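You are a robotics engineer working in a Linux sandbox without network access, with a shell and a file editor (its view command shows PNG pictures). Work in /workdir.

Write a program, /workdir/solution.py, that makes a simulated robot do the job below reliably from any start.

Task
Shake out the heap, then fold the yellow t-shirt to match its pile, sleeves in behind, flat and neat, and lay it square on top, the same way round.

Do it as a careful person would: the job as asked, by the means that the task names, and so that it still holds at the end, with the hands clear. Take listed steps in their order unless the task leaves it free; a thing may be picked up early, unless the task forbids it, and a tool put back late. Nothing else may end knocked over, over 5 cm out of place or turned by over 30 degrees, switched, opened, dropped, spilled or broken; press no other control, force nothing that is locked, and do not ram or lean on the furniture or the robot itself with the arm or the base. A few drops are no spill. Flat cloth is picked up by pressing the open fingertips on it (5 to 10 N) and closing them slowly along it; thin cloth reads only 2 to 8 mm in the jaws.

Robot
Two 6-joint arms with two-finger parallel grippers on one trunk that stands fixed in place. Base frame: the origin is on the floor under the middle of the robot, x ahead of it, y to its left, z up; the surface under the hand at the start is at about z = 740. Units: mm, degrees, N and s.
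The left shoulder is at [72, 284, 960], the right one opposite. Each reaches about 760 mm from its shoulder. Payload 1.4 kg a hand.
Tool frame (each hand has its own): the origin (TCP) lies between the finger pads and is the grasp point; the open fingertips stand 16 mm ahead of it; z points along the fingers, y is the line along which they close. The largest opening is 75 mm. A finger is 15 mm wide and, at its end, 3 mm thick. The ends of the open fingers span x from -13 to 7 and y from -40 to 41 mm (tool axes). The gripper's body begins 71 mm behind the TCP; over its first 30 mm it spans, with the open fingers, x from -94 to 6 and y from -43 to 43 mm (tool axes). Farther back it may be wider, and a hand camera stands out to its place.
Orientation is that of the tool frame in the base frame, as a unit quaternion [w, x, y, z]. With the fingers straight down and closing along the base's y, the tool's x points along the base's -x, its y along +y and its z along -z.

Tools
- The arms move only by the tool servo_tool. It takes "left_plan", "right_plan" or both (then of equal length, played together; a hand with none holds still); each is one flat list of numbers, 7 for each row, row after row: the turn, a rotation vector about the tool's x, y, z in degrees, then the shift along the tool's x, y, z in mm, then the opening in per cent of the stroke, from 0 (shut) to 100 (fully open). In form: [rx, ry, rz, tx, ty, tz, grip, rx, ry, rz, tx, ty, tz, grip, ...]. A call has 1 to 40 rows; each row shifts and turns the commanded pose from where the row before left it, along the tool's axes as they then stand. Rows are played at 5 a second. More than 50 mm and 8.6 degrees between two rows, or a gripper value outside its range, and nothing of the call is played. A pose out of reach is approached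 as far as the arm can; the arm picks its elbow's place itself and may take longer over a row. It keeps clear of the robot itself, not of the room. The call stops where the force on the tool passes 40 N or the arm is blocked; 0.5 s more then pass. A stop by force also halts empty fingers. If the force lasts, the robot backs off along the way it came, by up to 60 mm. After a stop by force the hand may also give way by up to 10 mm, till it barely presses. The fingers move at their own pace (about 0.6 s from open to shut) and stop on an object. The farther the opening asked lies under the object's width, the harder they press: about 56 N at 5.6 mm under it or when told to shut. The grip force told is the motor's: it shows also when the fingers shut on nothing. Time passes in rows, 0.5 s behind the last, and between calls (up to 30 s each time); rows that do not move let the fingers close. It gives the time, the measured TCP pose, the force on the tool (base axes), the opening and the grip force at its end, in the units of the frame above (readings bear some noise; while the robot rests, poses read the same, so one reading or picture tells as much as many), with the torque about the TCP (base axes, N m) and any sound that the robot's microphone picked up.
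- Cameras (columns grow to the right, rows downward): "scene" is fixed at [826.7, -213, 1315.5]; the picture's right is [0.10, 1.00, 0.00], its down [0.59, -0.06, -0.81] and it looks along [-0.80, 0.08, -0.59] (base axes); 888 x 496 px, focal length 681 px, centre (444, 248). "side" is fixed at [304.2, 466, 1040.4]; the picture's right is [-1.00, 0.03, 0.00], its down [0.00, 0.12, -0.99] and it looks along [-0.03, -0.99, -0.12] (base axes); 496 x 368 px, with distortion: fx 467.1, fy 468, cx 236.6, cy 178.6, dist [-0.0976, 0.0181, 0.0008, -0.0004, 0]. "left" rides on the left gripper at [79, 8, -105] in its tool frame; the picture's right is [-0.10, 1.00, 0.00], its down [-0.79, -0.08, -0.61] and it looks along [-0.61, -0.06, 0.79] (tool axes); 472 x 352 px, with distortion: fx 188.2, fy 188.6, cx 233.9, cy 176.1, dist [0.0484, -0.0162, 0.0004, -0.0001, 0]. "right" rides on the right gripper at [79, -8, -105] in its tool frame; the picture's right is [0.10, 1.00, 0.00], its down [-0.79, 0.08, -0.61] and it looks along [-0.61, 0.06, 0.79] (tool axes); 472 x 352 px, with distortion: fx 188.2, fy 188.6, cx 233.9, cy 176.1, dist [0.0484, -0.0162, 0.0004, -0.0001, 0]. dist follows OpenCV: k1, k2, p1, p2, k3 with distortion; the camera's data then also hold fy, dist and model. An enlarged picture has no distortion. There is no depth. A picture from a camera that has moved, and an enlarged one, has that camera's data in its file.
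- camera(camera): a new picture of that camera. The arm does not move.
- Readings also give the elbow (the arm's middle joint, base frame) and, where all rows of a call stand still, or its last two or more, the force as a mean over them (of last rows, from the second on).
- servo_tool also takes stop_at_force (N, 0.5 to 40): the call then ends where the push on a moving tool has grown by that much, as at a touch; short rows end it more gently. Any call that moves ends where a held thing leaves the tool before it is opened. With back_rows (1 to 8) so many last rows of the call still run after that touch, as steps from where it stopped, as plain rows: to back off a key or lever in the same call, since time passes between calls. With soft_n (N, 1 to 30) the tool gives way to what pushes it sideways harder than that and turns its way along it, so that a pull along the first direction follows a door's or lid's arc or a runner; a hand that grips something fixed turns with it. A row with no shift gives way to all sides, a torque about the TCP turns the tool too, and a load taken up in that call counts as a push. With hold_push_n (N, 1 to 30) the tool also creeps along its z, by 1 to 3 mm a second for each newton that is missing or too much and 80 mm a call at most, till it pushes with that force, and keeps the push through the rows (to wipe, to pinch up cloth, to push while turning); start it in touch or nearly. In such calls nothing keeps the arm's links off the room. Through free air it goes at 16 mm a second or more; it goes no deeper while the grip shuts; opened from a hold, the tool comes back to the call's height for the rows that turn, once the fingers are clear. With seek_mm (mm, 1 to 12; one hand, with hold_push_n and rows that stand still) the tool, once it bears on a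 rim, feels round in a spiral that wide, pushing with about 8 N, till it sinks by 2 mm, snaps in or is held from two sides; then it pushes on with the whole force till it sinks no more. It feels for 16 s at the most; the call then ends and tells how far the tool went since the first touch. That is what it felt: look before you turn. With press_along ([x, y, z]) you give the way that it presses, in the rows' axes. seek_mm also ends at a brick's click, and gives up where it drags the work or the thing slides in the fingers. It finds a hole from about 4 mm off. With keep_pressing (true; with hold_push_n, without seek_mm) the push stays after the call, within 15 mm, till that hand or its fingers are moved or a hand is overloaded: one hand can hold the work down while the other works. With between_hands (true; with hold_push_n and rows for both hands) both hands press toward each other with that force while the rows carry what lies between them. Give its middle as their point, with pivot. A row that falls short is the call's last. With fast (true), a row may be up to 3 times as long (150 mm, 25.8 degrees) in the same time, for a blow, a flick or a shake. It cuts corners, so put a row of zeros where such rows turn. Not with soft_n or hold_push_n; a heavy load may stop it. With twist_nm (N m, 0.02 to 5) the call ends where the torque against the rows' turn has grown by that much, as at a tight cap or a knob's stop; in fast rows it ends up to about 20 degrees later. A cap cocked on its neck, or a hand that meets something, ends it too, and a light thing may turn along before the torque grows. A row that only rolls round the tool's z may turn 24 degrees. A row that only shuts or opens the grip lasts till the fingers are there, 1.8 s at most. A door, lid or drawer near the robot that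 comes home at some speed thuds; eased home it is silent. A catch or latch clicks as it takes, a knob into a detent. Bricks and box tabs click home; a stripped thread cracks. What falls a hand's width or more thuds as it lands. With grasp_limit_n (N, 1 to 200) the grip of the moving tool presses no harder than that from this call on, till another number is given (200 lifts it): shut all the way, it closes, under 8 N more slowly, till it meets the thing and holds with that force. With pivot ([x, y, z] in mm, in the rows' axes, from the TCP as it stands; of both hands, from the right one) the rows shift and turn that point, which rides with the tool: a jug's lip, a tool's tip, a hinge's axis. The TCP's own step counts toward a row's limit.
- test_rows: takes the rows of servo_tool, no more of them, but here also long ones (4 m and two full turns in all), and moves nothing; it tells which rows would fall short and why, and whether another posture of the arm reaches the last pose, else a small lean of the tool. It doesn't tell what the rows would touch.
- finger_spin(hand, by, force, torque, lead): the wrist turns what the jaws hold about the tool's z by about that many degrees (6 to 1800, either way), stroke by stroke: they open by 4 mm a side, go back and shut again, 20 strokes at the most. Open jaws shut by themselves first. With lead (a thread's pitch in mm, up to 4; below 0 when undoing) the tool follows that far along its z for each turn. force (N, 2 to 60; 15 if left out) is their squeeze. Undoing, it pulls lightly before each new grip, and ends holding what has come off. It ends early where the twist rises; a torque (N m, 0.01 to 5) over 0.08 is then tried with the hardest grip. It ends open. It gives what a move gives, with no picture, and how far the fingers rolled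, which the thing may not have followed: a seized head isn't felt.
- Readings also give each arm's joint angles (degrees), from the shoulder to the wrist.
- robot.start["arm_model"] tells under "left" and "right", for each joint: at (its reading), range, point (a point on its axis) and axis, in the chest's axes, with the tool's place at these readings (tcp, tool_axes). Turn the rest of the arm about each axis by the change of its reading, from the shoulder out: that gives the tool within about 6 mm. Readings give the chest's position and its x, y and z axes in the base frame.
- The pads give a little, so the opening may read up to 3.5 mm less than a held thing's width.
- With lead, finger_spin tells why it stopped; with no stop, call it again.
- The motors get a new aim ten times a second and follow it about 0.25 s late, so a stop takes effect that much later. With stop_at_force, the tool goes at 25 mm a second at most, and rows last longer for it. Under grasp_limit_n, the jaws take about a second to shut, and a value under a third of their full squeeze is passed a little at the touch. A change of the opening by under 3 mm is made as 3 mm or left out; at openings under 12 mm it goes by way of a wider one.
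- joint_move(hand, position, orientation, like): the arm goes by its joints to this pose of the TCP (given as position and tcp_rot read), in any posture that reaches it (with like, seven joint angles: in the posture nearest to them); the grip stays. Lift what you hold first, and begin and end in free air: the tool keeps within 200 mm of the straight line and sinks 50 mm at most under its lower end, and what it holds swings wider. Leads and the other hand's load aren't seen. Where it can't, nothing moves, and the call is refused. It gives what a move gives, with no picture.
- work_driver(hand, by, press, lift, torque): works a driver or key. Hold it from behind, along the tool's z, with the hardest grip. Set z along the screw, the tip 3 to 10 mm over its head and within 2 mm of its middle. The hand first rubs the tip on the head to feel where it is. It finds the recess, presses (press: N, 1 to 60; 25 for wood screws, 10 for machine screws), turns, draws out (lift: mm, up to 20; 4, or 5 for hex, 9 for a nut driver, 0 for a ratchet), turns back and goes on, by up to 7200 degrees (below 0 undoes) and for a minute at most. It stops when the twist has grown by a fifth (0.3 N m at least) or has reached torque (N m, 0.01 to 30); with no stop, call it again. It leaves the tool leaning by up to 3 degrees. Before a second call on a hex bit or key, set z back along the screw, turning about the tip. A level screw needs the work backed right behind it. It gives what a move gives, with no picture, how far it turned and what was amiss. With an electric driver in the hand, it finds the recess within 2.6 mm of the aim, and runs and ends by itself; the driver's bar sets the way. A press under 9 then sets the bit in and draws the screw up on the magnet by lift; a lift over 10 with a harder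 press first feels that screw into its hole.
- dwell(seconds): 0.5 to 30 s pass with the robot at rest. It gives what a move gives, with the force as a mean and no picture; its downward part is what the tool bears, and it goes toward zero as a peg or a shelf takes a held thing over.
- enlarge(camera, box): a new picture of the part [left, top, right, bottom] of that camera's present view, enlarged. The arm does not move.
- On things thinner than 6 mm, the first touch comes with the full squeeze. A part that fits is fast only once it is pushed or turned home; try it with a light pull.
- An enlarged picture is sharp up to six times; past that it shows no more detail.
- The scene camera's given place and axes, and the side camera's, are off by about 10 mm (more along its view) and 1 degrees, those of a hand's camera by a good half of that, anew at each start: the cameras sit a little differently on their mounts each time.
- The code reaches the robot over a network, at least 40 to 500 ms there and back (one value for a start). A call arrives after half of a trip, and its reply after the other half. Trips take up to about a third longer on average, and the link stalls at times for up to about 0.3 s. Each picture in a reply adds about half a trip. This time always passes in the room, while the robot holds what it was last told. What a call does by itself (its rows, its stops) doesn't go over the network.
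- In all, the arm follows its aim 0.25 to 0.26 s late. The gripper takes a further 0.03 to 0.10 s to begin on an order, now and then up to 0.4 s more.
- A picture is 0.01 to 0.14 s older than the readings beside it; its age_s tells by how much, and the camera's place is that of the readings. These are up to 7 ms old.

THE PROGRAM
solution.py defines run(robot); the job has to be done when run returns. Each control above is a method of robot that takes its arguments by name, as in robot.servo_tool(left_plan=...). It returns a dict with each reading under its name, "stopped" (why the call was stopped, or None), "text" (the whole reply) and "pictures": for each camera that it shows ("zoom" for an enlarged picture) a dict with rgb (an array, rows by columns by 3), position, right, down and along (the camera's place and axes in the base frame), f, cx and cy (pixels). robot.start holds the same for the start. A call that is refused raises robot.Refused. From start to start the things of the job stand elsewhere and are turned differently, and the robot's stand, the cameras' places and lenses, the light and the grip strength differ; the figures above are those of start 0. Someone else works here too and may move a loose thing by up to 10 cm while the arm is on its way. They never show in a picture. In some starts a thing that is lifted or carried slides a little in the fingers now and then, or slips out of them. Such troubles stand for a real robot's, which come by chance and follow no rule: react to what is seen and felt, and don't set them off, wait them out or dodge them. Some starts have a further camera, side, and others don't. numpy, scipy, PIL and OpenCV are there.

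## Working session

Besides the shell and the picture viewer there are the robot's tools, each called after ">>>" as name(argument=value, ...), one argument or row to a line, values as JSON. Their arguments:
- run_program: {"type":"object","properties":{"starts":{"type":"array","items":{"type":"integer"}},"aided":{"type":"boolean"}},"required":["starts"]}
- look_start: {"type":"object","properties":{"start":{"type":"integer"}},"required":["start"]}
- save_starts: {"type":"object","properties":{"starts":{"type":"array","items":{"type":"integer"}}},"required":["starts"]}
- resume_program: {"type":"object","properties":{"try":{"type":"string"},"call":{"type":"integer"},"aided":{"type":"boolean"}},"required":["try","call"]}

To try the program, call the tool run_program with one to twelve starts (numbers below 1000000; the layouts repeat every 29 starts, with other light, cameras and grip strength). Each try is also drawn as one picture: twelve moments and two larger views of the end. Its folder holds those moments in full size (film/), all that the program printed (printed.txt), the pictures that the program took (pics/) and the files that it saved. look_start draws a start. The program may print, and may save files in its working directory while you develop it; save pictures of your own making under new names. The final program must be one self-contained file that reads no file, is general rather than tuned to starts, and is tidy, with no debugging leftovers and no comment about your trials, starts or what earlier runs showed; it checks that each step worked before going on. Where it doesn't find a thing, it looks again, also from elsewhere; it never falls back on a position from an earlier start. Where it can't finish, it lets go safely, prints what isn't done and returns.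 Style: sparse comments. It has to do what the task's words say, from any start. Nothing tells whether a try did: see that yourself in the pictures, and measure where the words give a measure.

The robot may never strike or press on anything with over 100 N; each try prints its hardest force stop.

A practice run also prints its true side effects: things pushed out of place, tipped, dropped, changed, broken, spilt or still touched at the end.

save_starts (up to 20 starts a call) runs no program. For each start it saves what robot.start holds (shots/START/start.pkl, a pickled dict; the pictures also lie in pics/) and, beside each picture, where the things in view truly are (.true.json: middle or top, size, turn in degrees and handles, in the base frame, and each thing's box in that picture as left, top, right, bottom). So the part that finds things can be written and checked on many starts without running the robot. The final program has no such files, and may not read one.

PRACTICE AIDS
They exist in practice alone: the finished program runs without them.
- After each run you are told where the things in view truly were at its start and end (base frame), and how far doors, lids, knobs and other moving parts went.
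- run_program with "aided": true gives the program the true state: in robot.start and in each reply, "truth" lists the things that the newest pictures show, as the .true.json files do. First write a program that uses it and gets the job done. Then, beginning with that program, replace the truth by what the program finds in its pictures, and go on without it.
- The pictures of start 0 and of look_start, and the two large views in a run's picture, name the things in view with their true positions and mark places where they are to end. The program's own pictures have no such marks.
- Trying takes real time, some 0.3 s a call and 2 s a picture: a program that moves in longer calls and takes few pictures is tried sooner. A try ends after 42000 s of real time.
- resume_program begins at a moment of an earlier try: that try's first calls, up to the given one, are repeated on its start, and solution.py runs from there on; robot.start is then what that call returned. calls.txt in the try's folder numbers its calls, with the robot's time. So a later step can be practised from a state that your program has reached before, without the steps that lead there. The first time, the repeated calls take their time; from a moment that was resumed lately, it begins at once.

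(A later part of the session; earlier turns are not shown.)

```bash
cd /workdir/dev; ls; wc -l p_*.py dv.py fake.py e63.py; cat e63.py; cat all.sh
```

```text
M10.pkl
M13.pkl
M19.pkl
M21.pkl
M27.pkl
M28.pkl
MM10.pkl
MM13.pkl
MM19.pkl
MM21.pkl
MM27.pkl
MM28.pkl
X10.pkl
X19.pkl
X21.pkl
ab.py
all.sh
ba.py
ba2.py
beamhf.pkl
chg.py
dv.py
e1.py
e10.py
e11.py
e12.py
e14.py
e15.py
e16.py
e17.py
e2.py
e21.py
e22.py
e23.py
e24.py
e25.py
e26.py
e28.py
e29.py
e3.py
e31.py
e32.py
e33.py
e34.py
e35.py
e37.py
e38.py
e39.py
e4.py
e40.py
e41.py
e42.py
e43.py
e45.py
e46.py
e47.py
e48.py
e5.py
e50.py
e51.py
e52.py
e60.py
e61.py
e62.py
e63.py
e64.py
e65.py
e66.py
e67.py
e68.py
ed.py
fake.py
fakeviews.json
kin.py
last.py
lays.py
lays2.py
ld.py
lib0.py
mcache.pkl
mk.py
mkstates.py
mo.py
newcal.pkl
old
p_geo.py
p_hands.py
p_job.py
p_rig.py
p_see.py
pics.py
piles.pkl
probe.pkl
pst.py
pushes.py
rp.py
sc.py
seq.py
sh.py
shear.py
sn.py
st.py
stage.py
states.pkl
t.py
t_ap.py
t_arm.py
t_b19.py
t_beam.py
t_beam2.py
t_beam3.py
t_beam4.py
t_bench.py
t_c53.py
t_c54.py
t_c55.py
t_c56.py
t_cal.py
t_cal2.py
t_cl.py
t_col.py
t_fit.py
t_gap.py
t_gap2.py
t_guard.py
t_half.py
t_insp.py
t_lay.py
t_lv.py
t_meas.py
t_newcal.py
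t_pair.py
t_pile.py
t_red.py
t_red2.py
t_reg.py
t_reg2.py
t_seg.py
t_st.py
t_st2.py
t_strip.py
t_tips.py
t_to.py
t_tri.py
t_tri2.py
t_tri3.py
t_tri4.py
t_view.py
tp.py
two.py
vis.py
x1.py
  289 p_geo.py
  300 p_hands.py
  469 p_job.py
  207 p_rig.py
  293 p_see.py
  177 dv.py
  129 fake.py
   12 e63.py
 1876 total


def run(robot):
    g, _ = begin(robot)
    for step in (lambda: (g.learn_bench(), g.make_room(), g.stack(g.fold())), g.put_pile_back):
        try:
            step()
        except Failed as failure:
            say("GAVE UP", failure)
            g.release()
    g.release()
    say("END", g.robot.t, "home", uv(g.home.middle), "pile", uv(g.pile.middle), g.home.turn_to(g.pile), g.home.size, g.pile.size)
#!/bin/bash
cd /workdir/dev; for s in ${@:-$(seq 0 28)}; do echo $s; done | xargs -P2 -I{} sh -c 'python3 fake.py {} 2>&1 | tail -2 | cut -c1-230'
```

```bash
cd /workdir/dev; cat p_job.py
```

```text
# ---------------------------------------------------------------- pushing a stack

GYRATION = 77.0


def as_complex(xy):
    return xy[0] + 1j * xy[1]


def as_point(z):
    return np.stack([np.real(z), np.imag(z)], -1)


def pushed(middle, collar, size, side, lever, travel):
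    """A stack pushed on one side, lever mm left of its middle: its middle and collar, and the finger's place and way (all complex)."""
    turn = -travel * lever / GYRATION ** 2
    facing = collar * 1j ** side
    middle = middle + travel * np.sinc(turn / 2 / np.pi) * facing * np.exp(1j * (turn / 2 - lever / 370))
    facing = facing * np.exp(1j * turn)
    return middle, collar * np.exp(1j * turn), middle + facing * (1j * lever - 8 - size[1 - side % 2] / 2), facing


def best_push(pile, goal, mm, degrees, margin):
    """The first of at most two pushes that bring the pile nearest to goal, or None if it is near enough."""
    pushes = np.array(list(itertools.product(range(4), range(-54, 55, 9), range(30, 230, 15)))).T

    def miss(middle, collar):
        return (abs(middle - as_complex(goal.middle)) / mm) ** 2 + (np.angle(collar / as_complex(goal.collar), deg=True) / degrees) ** 2

    def outcomes(*place):
        cost = 0.7 + (pushes[2] / 250) ** 2
        for share in (0, 0.5, 1):
            middle, collar, finger, facing = pushed(*place, pile.size, *pushes[:2], share * pushes[2])
            out = finger - as_complex(BASE["right"])
            askew = abs(np.angle(facing / out, deg=True)) > np.interp(abs(out), [560, 700], [100, 45])
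            cost = cost + 1e4 * (askew | (abs(out) > 718) | (share * sample(margin, as_point(middle)) < share * 58))
        return middle, collar, cost

    now = as_complex(pile.middle), as_complex(pile.collar)
    middle, collar, cost = outcomes(*now)
    allowed = np.nonzero(cost < 1e4)[0]
    *later, more = outcomes(middle[allowed, None], collar[allowed, None])
    totals = cost[allowed] + np.minimum(miss(middle, collar)[allowed], (more + miss(*later)).min(1))
    return pushes[:, allowed[totals.argmin()]] if len(allowed) and totals.min() < miss(*now) else None


# ---------------------------------------------------------------- the job

WIDTH, OVER, PLUMP = 164.0, 17.0, (16.0, -4.0)


class Job(Hands):
    home, stacked, chance = None, False, np.random.default_rng(0)

    def spot(self, along, inset):
        return self.along * along + self.into * (self.edge + inset)

    def learn_bench(self):
        views = self.calibrate()
        self.note("views", "cal", views)
        top, raised = TopView(views), TopView(views, 30)
        surface = pieces(grown(grown(top.surely_table, -4), 4))[0]
        self.front = front_edge(surface)
        self.into, self.along, self.edge = self.front[:2], left_of(self.front[:2]), self.front[2]
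        self.margin = -distances(inside(cv2.convexHull(outline(surface).astype(np.float32))[:, 0]))
        found = [m for m in pieces(raised.cloth, 9000) if (raised.yellow & m).sum() > 0.7 * m.sum()]
        if len(found) < 2:
            raise Failed("the heap and the pile were not both found")
        pile = max(found, key=lambda m: Box(m, self.into).fill + (raised.blue & m).sum() * 1e-3)
        heap = next(m for m in found if m is not pile)
        self.middle = GRID[heap].mean(0)
        clutter = ~top.table & (top.quality > 0.2) & (GRID @ self.into > self.edge + 50) & (GRID @ self.along < self.middle @ self.along)
        self.clutter = grown(grown(clutter & ~grown(heap, 45), -6), 6)
        self.home = self.pile = self.find(GRID[pile].mean(0), self.level)

    def find(self, xy, height, collar=None):
        """Measures a folded stack near xy, looking again from elsewhere if it is not well in view."""
        for aside in (0, 0, 90, -180):
            xy = xy + aside * self.along
            try:
                views = self.inspect(xy)
                self.note("views", "find", views)
                box = measure(views, xy, height, collar)
            except Failed:
                continue
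            self.note("box", box)
            cut_off = len(box.hidden) > 200
            if np.linalg.norm(box.middle - xy) < 70 and min(box.size) > 135 and not cut_off:
                return box
            xy = box.middle + 30 * unit(box.hidden.mean(0) - box.middle) if cut_off else box.middle
        raise Failed("the folded shirts are not to be seen")

    def map_shirt(self):
        top = TopView(self.views, 4)
        found = pieces(top.cloth & ~grown(self.clutter, 10) & ~grown(self.pile.mask, 14), 9000)
        if found:
            self.mask = min(found, key=lambda m: np.linalg.norm(GRID[m] - self.middle, axis=1).min())
            self.middle, self.print_up = GRID[self.mask].mean(0), (top.red & self.mask).sum() > 40
            self.cloth = GRID[self.mask & (GRID @ self.into > self.edge + 6)]
        return bool(found)

    def look_at_shirt(self, xy=None):
        self.middle = self.middle if xy is None else xy
        for xy in (self.middle, self.spot(60, 150), self.spot(250, 200)):
            self.views = self.survey(xy)
            self.note("views", "shirt", self.views)
            if self.map_shirt():
                if self.mask.sum() * CELL ** 2 > 55000:
                    align(self.views, self.mask)
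                    self.map_shirt()
                return self.note("checkpoint")
        raise Failed("the shirt is not to be seen")

    def release(self):
        """Puts down what the hands hold and clears them."""
        held = [h for h in BASE if self.grip[h] < 5 and self.holding(h) and self.target(h)[0][2] > TABLE + 170]
        with suppress(Failed):
            if held:
                self.put_down(held)
        self.go(**{h: [(None, None, 60, 2)] for h in BASE})
        for clear in (lambda: self.rise(*BASE), self.clear_left, lambda: self.park("right"), self.clear_left):
            with suppress(Failed):
                clear()

    def put_down(self, hands):
        self.take_line()
        for free in set(BASE) - set(hands):
            self.park(free)
            self.apart = 0
        rows = [self.line(self.spot(along, 140), height, self.into) for along, height in ((230, 470), (40, 170), (-30, 40))]
        self.go(speed=40, **{h: self.both(rows)[h] for h in hands})

    def attempt(self, step, *arguments):
        """Runs a step, and tells whether it went through; after a failure the hands are clear."""
        try:
            step(*arguments)
            return True
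        except Failed as failure:
            self.note("FAILED", failure)
            self.release()
            return False

    # -- the pile

    def find_pile(self, xy, collar):
        self.pile = self.find(xy, self.level + 32, collar) if self.stacked else self.find(xy, self.level)

    def draw_pile(self, goal, within):
        for _ in range(3):
            if np.linalg.norm(self.pile.middle - goal) < within:
                return
            self.attempt(self.draw, self.pile.middle, goal)
            self.find_pile(goal, self.pile.collar)

    def push_pile(self, goal, mm, degrees):
        for _ in range(6):
            push = best_push(self.pile, goal, mm, degrees, self.margin)
            if push is None:
                return
            place = as_complex(self.pile.middle), as_complex(self.pile.collar)
            middle, collar, finger, facing = (as_point(z) for z in pushed(*place, self.home.size, *push[:2], np.linspace(0, push[2], 8)))
            self.note("push", push, uv(middle[-1]), 45 - heading(collar[-1]))
            self.attempt(self.shunt, list(zip(finger, facing)))
            self.find_pile(middle[-1], collar[-3])

    def put_pile_back(self):
        self.find_pile(self.pile.middle, self.pile.collar)
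        self.note("checkpoint")
        self.push_pile(self.home, 22, 14)
        if np.linalg.norm(self.pile.middle - self.home.middle) > 45 or abs(self.pile.turn_to(self.home)) > 27:
            raise Failed("the pile is not back in its place")

    def make_room(self):
        """Pushes the pile along the table, as far as it can be fetched from, if it stands where the shirt has to lie."""
        for shift in np.arange(350 - (GRID[self.pile.mask] @ self.along).min(), 35, -10):
            goal = self.pile.middle + shift * self.along
            if np.linalg.norm(goal - BASE["right"][:2]) < 730 and sample(self.margin, goal[None])[0] > 72:
                return self.push_pile(self.pile.moved(goal, 0), 26, 40)

    # -- shaking out

    def first_free(self, inset, width, room):
        """How far along the table a line across it keeps that much room to the other things."""
        for along in range(-140, 100, 10):
            if not sample(self.clutter, np.linspace(self.spot(along - room, inset), self.spot(along - room, inset + width), 40)).any():
                return along
        raise Failed("there is no room for the shirt")

    def lane(self):
        """The way of the held edge as the shirt is drawn out: between the pile and the other things, and within reach."""
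        wide = np.interp(self.apart, [300, 380], [0, 1])
        along, inset, angle, length = -95 + 25 * wide, 190 - np.clip(self.edge - 340, 10, 65) * wide, 14 - 11 * wide, HEM[1] - 68 * wide
        limit, across = (GRID[self.pile.mask] @ self.along).min() + 15, toward(heading(self.into) - angle)
        first = max(self.first_free(inset - 150, 380, 52 + 3 * angle), min(along, limit - length - 25))
        for along, depth, spare in itertools.product(np.arange(first, 90, 15), np.arange(inset, 120, -20), (65, 25)):
            end, back = self.spot(along, depth), left_of(across)
            run = np.clip(limit - along, length + 25, length + spare)
            steps = (run, length + 50), (run - 12, length - 50), (length * 0.6, length * 0.42), (50, 28), (0, 6), (-10, 60)
            rows = [self.line(end + back * short, height, across) for short, height in steps]
            if all(lean_for("left", *row["left"][:2], self.front) is not None for row in rows[:-1]) and self.possible(**self.both(rows)):
                self.note("lane", uv(end), run, self.apart)
                self.middle = end + back * length / 2
                return rows[:-1]
        raise Failed("there is no room to lay the shirt out")

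    def lift(self, over, height):
        """Raises what both hands hold; a left hand that stands under the right arm first draws back."""
        self.take_line()
        left, right = (self.target(h)[0] for h in BASE)
        self.apart, shift = max(self.apart, 190), np.r_[(over - (left + right)[:2] / 2) * 0.3, 140]
        low, halfway = (self.line(over - shift[:2], z, unit(self.into + unit((right - left)[:2]))) for z in (70, 280))
        straight = {"left": (left + shift, None, None), "right": (right + shift, None, None)}
        ways = [self.both([first, halfway, self.line(over, height, self.into)]) for first in (straight, low)]
        self.go(speed=55, **max(ways, key=lambda way: min(25, self.room(**way))))

    def shake_and_lay(self, step):
        """Lifts what both hands hold, stretches and shakes it, and draws it out over the table, away from the pile."""
        over = self.spot(230, np.clip(555 - self.edge, 145, 200))
        self.lift(over, HEM[1] + 40)
        self.stretch(over, HEM[1] + 40, self.into, step)
        self.note("hung", *BASE)
        if not self.holding(*BASE):
            raise Failed("the shirt slipped out of the fingers")
        self.go(speed=140, turn=20, **self.both([self.line(over, HEM[1] + z, self.into) for z in (120, 25, 120, 25, 50)]))
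        rows = self.lane()
        self.go(speed=25, **self.both(rows[:1]))
        self.go(speed=42, **self.both(rows[1:]))
        self.note("laid", *BASE)

    def leave_shirt(self):
        across = unit((self.position("right") - self.position("left"))[:2])
        self.let_go(left=-0.9 * unit(left_of(across) + 0.5 * across), right=-0.9 * left_of(across))
        self.clear_left()

    def take_ends(self, way, depth=23, forward=0.0):
        left, right = extreme(self.cloth, -way - forward * self.into, depth), extreme(self.cloth, way, depth)
        self.pinch(left=Grip(left, toward(radial("left", left) + 90), 0, 25), right=Grip(right, way, 0, 45, -40))

    def change_hands(self):
        """Swings the right hand's end of the laid shirt round the left hand's; then each hand takes what the other held."""
        pivot = self.spot(-30, 50)
        radius = min(self.apart - 25, (GRID[self.pile.mask] @ self.along).min() - 25)
        arc = [at(pivot + radius * toward(heading(self.along) - angle), height) for angle, height in ((72, 60), (50, 110), (28, 90), (12, 40), (4, 8))]
        path = [(p, (10, 0, self.target("right")[1][2]), None) for p in arc]
        self.go(speed=30, left=[(at(pivot, 8), None, None)], right=path[:1])
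        self.let_go(left=-0.5 * self.into)
        self.clear_left()
        self.go(speed=35, right=path[1:])
        self.let_go(right=-0.5 * self.into)
        self.look_at_shirt(self.spot(140, 150))
        self.take_ends(-self.along, 34, 0.35)

    def open_heap(self, way, turn):
        """Shakes the shirt out by its two ends along way; with turn, once more with the ends in the other hands."""
        self.take_ends(way)
        self.shake_and_lay(50)
        if turn:
            self.change_hands()
            self.shake_and_lay(50)
        self.let_go(left=np.zeros(2), right=-0.4 * self.along)
        self.clear_left()

    def print_faces(self, way):
        red = np.vstack([v.on_plane(np.argwhere((classes(v)[..., 2] > 0.5) & v.clear)[:, ::-1], 25) for v in self.views]) - self.middle
        red = red[np.linalg.norm(red, axis=1) < 120]
        return len(red) > 15 and np.median(red @ way) > 0

    def take_corners(self, down):
        """Takes the two corners at the end that down points to."""
        far = -left_of(down)
        end = self.cloth[self.cloth @ down > (self.cloth @ down).max() - 130]
        near = from_rim(self.mask, from_rim(self.mask, extreme(end, down - far, 60), -far, 31), down, 17)
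        self.pinch(left=Grip(near, down - 0.2 * far), right=Grip(extreme(end, down + far, 28), down + 0.35 * far, 11, 25, -20))

    def take_tips(self):
        """Takes the likeliest pair of tips that the hands reach; a little chance keeps a poor choice from repeating."""
        pairs = sorted(tip_pairs(self.mask, self.along), key=lambda pair: pair[0] + 0.8 * self.chance.random())
        for (_, tips), slant in itertools.product(pairs[:2 if self.middle @ self.into > self.edge + 170 else 4], (1.0, 0.5)):
            left, right = sorted(tips, key=lambda tip: tip @ (self.into - slant * self.along))
            first, second = cap(self.cloth, left, 46), cap(self.cloth, right, 36)
            turn = np.clip(1.3 * wrap(heading(right - left) - heading(self.into)), -45, 80)
            with suppress(OutOfReach):
                return self.pinch(left=Grip(first, left - first, 0, 90), right=Grip(second, right - second, 11, 60, turn))
        raise OutOfReach("no two tips of the shirt are within reach")

    def lay_again(self, shape):
        """Lifts a heap by its two ends, an open shirt by the end that hung lowest, and a tangled one by two of its tips."""
        hem_first = shape.down @ self.along > 0.8 and shape.misfit(POINTS[:, 1] > 230) < 5
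        neck_first = shape.down @ self.along < -0.8 and shape.error < 10 and shape.share > 0.8
        try:
            if shape.share < 0.3:
                return self.open_heap(unit(self.into - self.along), not self.print_faces(-self.along))
            if neck_first and self.print_up:
                return self.open_heap(shape.across, True)
            if hem_first or neck_first:
                self.take_corners(shape.down if hem_first else self.along)
            else:
                self.take_tips()
        except OutOfReach:
            way = self.spot(150, 120) - self.middle
            return self.slide(self.middle, self.middle + unit(way) * np.clip(np.linalg.norm(way), 50, 150), heading(way) + 90, 0)
        self.shake_and_lay(20)
        self.leave_shirt()

    def flatten(self):
        """Lays the shirt out until it lies flat on its face, with its neck toward the pile."""
        for tries in range(24):
            self.look_at_shirt()
            shape = fit_shirt(self.mask, heading(self.along))
            sleeves = min(self.half_width(shape, sign, 60, 170) for sign in (1, -1))
            self.note("fit", shape.misfit(PART != "sleeve"), sleeves, shape.misfit(POINTS[:, 1] > 230), shape.share, self.print_up, uv(shape.neck), uv(shape.down * 100), shape.error)
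            flat = shape.misfit(PART != "sleeve") < 6.5 + tries / 8 and shape.share > 0.88 and sleeves > 165
            if flat and not self.print_up and shape.down @ self.along < -0.8:
                return shape
            self.attempt(self.lay_again, shape)
        raise Failed("the shirt could not be laid out flat")

    # -- folding

    def half_width(self, shape, sign, top, bottom):
        """How far the cloth reaches out on one side, between two levels below the neck."""
        across, down = (shape.local(GRID[self.mask]) * [sign, 1]).T
        return np.percentile([across[abs(down - level) < 5].max(initial=0) for level in range(top, bottom, 10)], 70)

    def fold_edge(self, shape, sign, xy, normal, line, arch, rise):
        """Takes the edge at xy and turns it over a line that far from the shirt's middle."""
        self.note("edge", uv(xy), shape.local(xy), line)
        self.pinch(right=Grip(xy, normal, 11, 35, -35))
        across, down = shape.local(self.position("right")[:2] - self.shift["right"]) * [sign, 1]
        self.note("held at", across, down)
        self.turn_over(sign * shape.across, shape.place((sign * (2 * line - across), down - rise)) + self.shift["right"], arch)

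    def drag(self, shape, way, turn, lead):
        """Slides the shirt by a point ahead of its middle and so far to one side that it also turns; gives its new place."""
        self.note("drag", uv(way), turn)
        before, length = self.middle, np.linalg.norm(way)
        per_mm = np.degrees(length / (135 ** 2 + lead ** 2))
        lever = np.clip(turn / per_mm, -90, 90) * abs(unit(way) @ shape.across)
        start = before + unit(way) * lead - left_of(unit(way)) * lever
        spin = rot(UP, lever * per_mm)[:2, :2]
        self.attempt(self.slide, start, before + way + spin @ (start - before), heading(shape.down), lever * per_mm)
        self.look_at_shirt(before + way)
        return Shape(self.middle + spin @ (shape.neck - before), spin @ shape.down)

    def bring_to_front(self, shape, side):
        """Draws the shirt to the table's front edge, where both hands reach it; side is the one that still lies open."""
        limit = (GRID[self.pile.mask] @ self.along).min()
        least = self.first_free(20, 200, 30) + HEM[1] / 2
        goal = self.spot(np.clip(limit - 225, least, max(least + 45, 115)), 108)
        for _ in range(2):
            way = goal - shape.place((0, HEM[1] / 2))
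            if np.linalg.norm(way) > 30:
                shape = refit(self.drag(shape, way, wrap(heading(-self.along) - heading(shape.down)), 70), self.mask, [side])
        return shape

    def fold_side(self, shape, sign, line, first):
        """Turns one side in: first the corner of the hem, then the sleeve, which takes the rest along."""
        corners = 0
        for _ in range(6):
            outward, local = sign * shape.across, shape.local(GRID[self.mask]) * [sign, 1]
            sleeve, skirt = (local[:, 0] > 135) & (local[:, 1] < 215), (local[:, 0] > 112) & (local[:, 1] > 320)
            overhang = self.edge + 14 - (GRID[self.mask][sleeve | skirt] @ self.into).min(initial=1e4)
            self.note("side", sign, sleeve.sum(), skirt.sum(), overhang, [self.half_width(shape, sign, a, a + 60) for a in (50, 140, 230, 320)], uv(shape.neck), uv(shape.down * 100))
            if overhang > 0:
                shape = refit(self.drag(shape, (overhang + 18) * self.into, 0, 80), self.mask, [sign, -sign] if first else [sign])
                continue
            if skirt.sum() >= 40 and corners < 3:
                corner = extreme(GRID[self.mask][local[:, 1] > 280], outward + 0.8 * shape.down, 28)
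                self.attempt(self.fold_edge, shape, sign, corner, unit(outward + 0.25 * shape.down), WIDTH / 2 - 1 - 7 * corners, 1.0, 18)
                corners += 1
            elif sleeve.sum() >= 60:
                normal = unit(outward - 0.17 * shape.down)
                self.attempt(self.fold_edge, shape, sign, extreme(GRID[self.mask][sleeve], normal, 28), normal, line, 0.8, 8)
            else:
                return shape
            self.look_at_shirt()
            shape = refit(shape, self.mask, [-sign]) if first else shape
        raise Failed("a side of the shirt would not stay folded")

    def fold_in_half(self, strip, neck):
        """Takes the strip by its shoulders and turns the collar end over onto the hem end."""
        down, far = -strip.collar, strip.across * np.sign(strip.across @ self.into)
        levels = self.cloth @ down
        top, hem = np.percentile(levels, [0.2, 99])
        shoulders, skirt = (np.percentile(self.cloth[abs(levels - level) < 20] @ far, [2, 98]) for level in (top + 60, hem - 60))
        self.pinch(**{h: Grip(from_rim(self.mask, down * (top + 60) + far * side, -down, 14), -down, 11, 30, 30) for h, side in zip(BASE, shoulders + [18, -18])})
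        pull = down * np.clip((self.spot(-5, 100) @ down - hem), -100, 0)
        held = {h: self.position(h)[:2] - self.shift[h] for h in BASE}
        aside = dict(zip(BASE, (skirt - shoulders).mean() + np.array([-7, 1])))
        goals = {h: xy + self.shift[h] + pull + down * (top + hem + OVER - 2 * xy @ down) + far * aside[h] for h, xy in held.items()}
        self.note("half", hem - top, shoulders, skirt, uv(pull), *[(round(xy @ down - top), round(xy @ far)) for xy in held.values()])
        self.turn_over_with_both(down, pull, goals)

    def fold_sides(self, shape):
        far = np.sign(shape.across @ self.into)
        shape = self.bring_to_front(self.fold_side(shape, -far, WIDTH / 2, True), far)
        shape = self.fold_side(shape, far, np.clip(WIDTH - self.half_width(shape, -far, 60, 200), 73, 91), False)
        self.note("box", Box(self.mask, -shape.down))
        return shape

    def matches(self, box):
        return box.fill > 0.86 and np.abs(box.size - self.home.size - PLUMP).max() < 32

    def fold(self):
        """Folds the shirt, and begins anew while it does not match the pile."""
        for rounds_left in (2, 1, 0):
            shape = self.flatten()
            with suppress(Failed):
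                shape = self.fold_sides(shape)
                if rounds_left and abs(Box(self.mask, shape.down).size - self.home.size - PLUMP)[0] > 30:
                    continue
                pack = self.halve(shape)
                if not rounds_left or self.matches(pack) and len(pack.red) > 40:
                    return pack
        raise Failed("the shirt could not be folded")

    def halve(self, shape):
        for _ in range(3):
            strip = Box(self.mask, -shape.down)
            self.attempt(self.fold_in_half, strip, refit(shape, self.mask, []).neck)
            self.look_at_shirt(strip.middle - 90 * strip.collar)
            if Box(self.mask, strip.collar).size[1] < HEM[1] - 60:
                return self.find(self.middle, 22, -strip.collar)
        raise Failed("the shirt could not be folded in half")

    # -- stacking

    def draw_onto(self, pack, pile):
        """Takes the folded shirt by the ends of its fold and draws it up over the pile's collar edge, low so that it stays shut."""
        self.mask, self.cloth = pack.mask, GRID[pack.mask]
        pack = pack.moved(pack.place(0, max(0, 192 - pack.size[1]) / 2), 0)
        near = pack.across * np.sign(pack.across @ -self.into)
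        out = {"left": near, "right": -near}
        self.pinch(**{h: Grip(extreme(self.cloth, out[h] - pack.collar, 30) - 4 * out[h], 0.15 * out[h] - pack.collar, 10, 20) for h in BASE})
        local = {h: np.array([pack.across, pack.collar]) @ (self.position(h)[:2] - self.shift[h] + 5 * out[h] - pack.middle) for h in BASE}
        self.note("held at", local["left"], local["right"])
        rows, travel = [], np.linalg.norm(pile.middle - pack.middle)
        for short, height in ((travel - 12, 10), (215, 50), (160, 66), (110, 80), (60, 90), (25, 66), (5, 32), (-4, 14)):
            box = pack.between(pile, min(1.0, (travel - short) / (travel - 100)))
            box.middle = box.middle + (short - (box.middle - pile.middle) @ pile.collar) * pile.collar
            rows.append(self.pair({h: at(box.place(*local[h]) + self.shift[h], self.level + height) for h in BASE}, pack.turn_to(box)))
        self.go(speed=24, **self.both(rows))
        self.stacked = True
        self.note("laid", *BASE)
        self.note("snap")
        self.let_go(**{h: unit(0.4 * out[h] - pile.collar) for h in BASE})
        self.clear_left()

    def stack(self, pack):
        """Both hands are needed to move the folded shirt, so the pile is brought to where both reach."""
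        before = self.pile
        self.find_pile(before.middle, before.collar)
        if np.linalg.norm(self.pile.middle - before.middle) > 30:
            self.home = self.home.moved(self.home.middle + self.pile.middle - before.middle, before.turn_to(self.pile))
        beside = pack.middle - 240 * pack.collar
        beside += self.into * max(0, self.edge + 100 - beside @ self.into)
        self.draw_pile(self.spot(beside @ self.along + 45, 105), 45)
        self.push_pile(pack.moved(beside + 100 * (self.along + self.into), 0), 130, 12)
        self.draw_pile(beside, 28)
        self.note("checkpoint")
        for _ in range(3):
            pack = self.find(pack.middle, 22, pack.collar)
            if max(pack.size) < 250 and np.linalg.norm(pack.middle - self.pile.middle) > 150:
                self.attempt(self.draw_onto, pack, self.pile)
            if self.stacked:
                return
        raise Failed("the folded shirt could not be laid on its pile")
```

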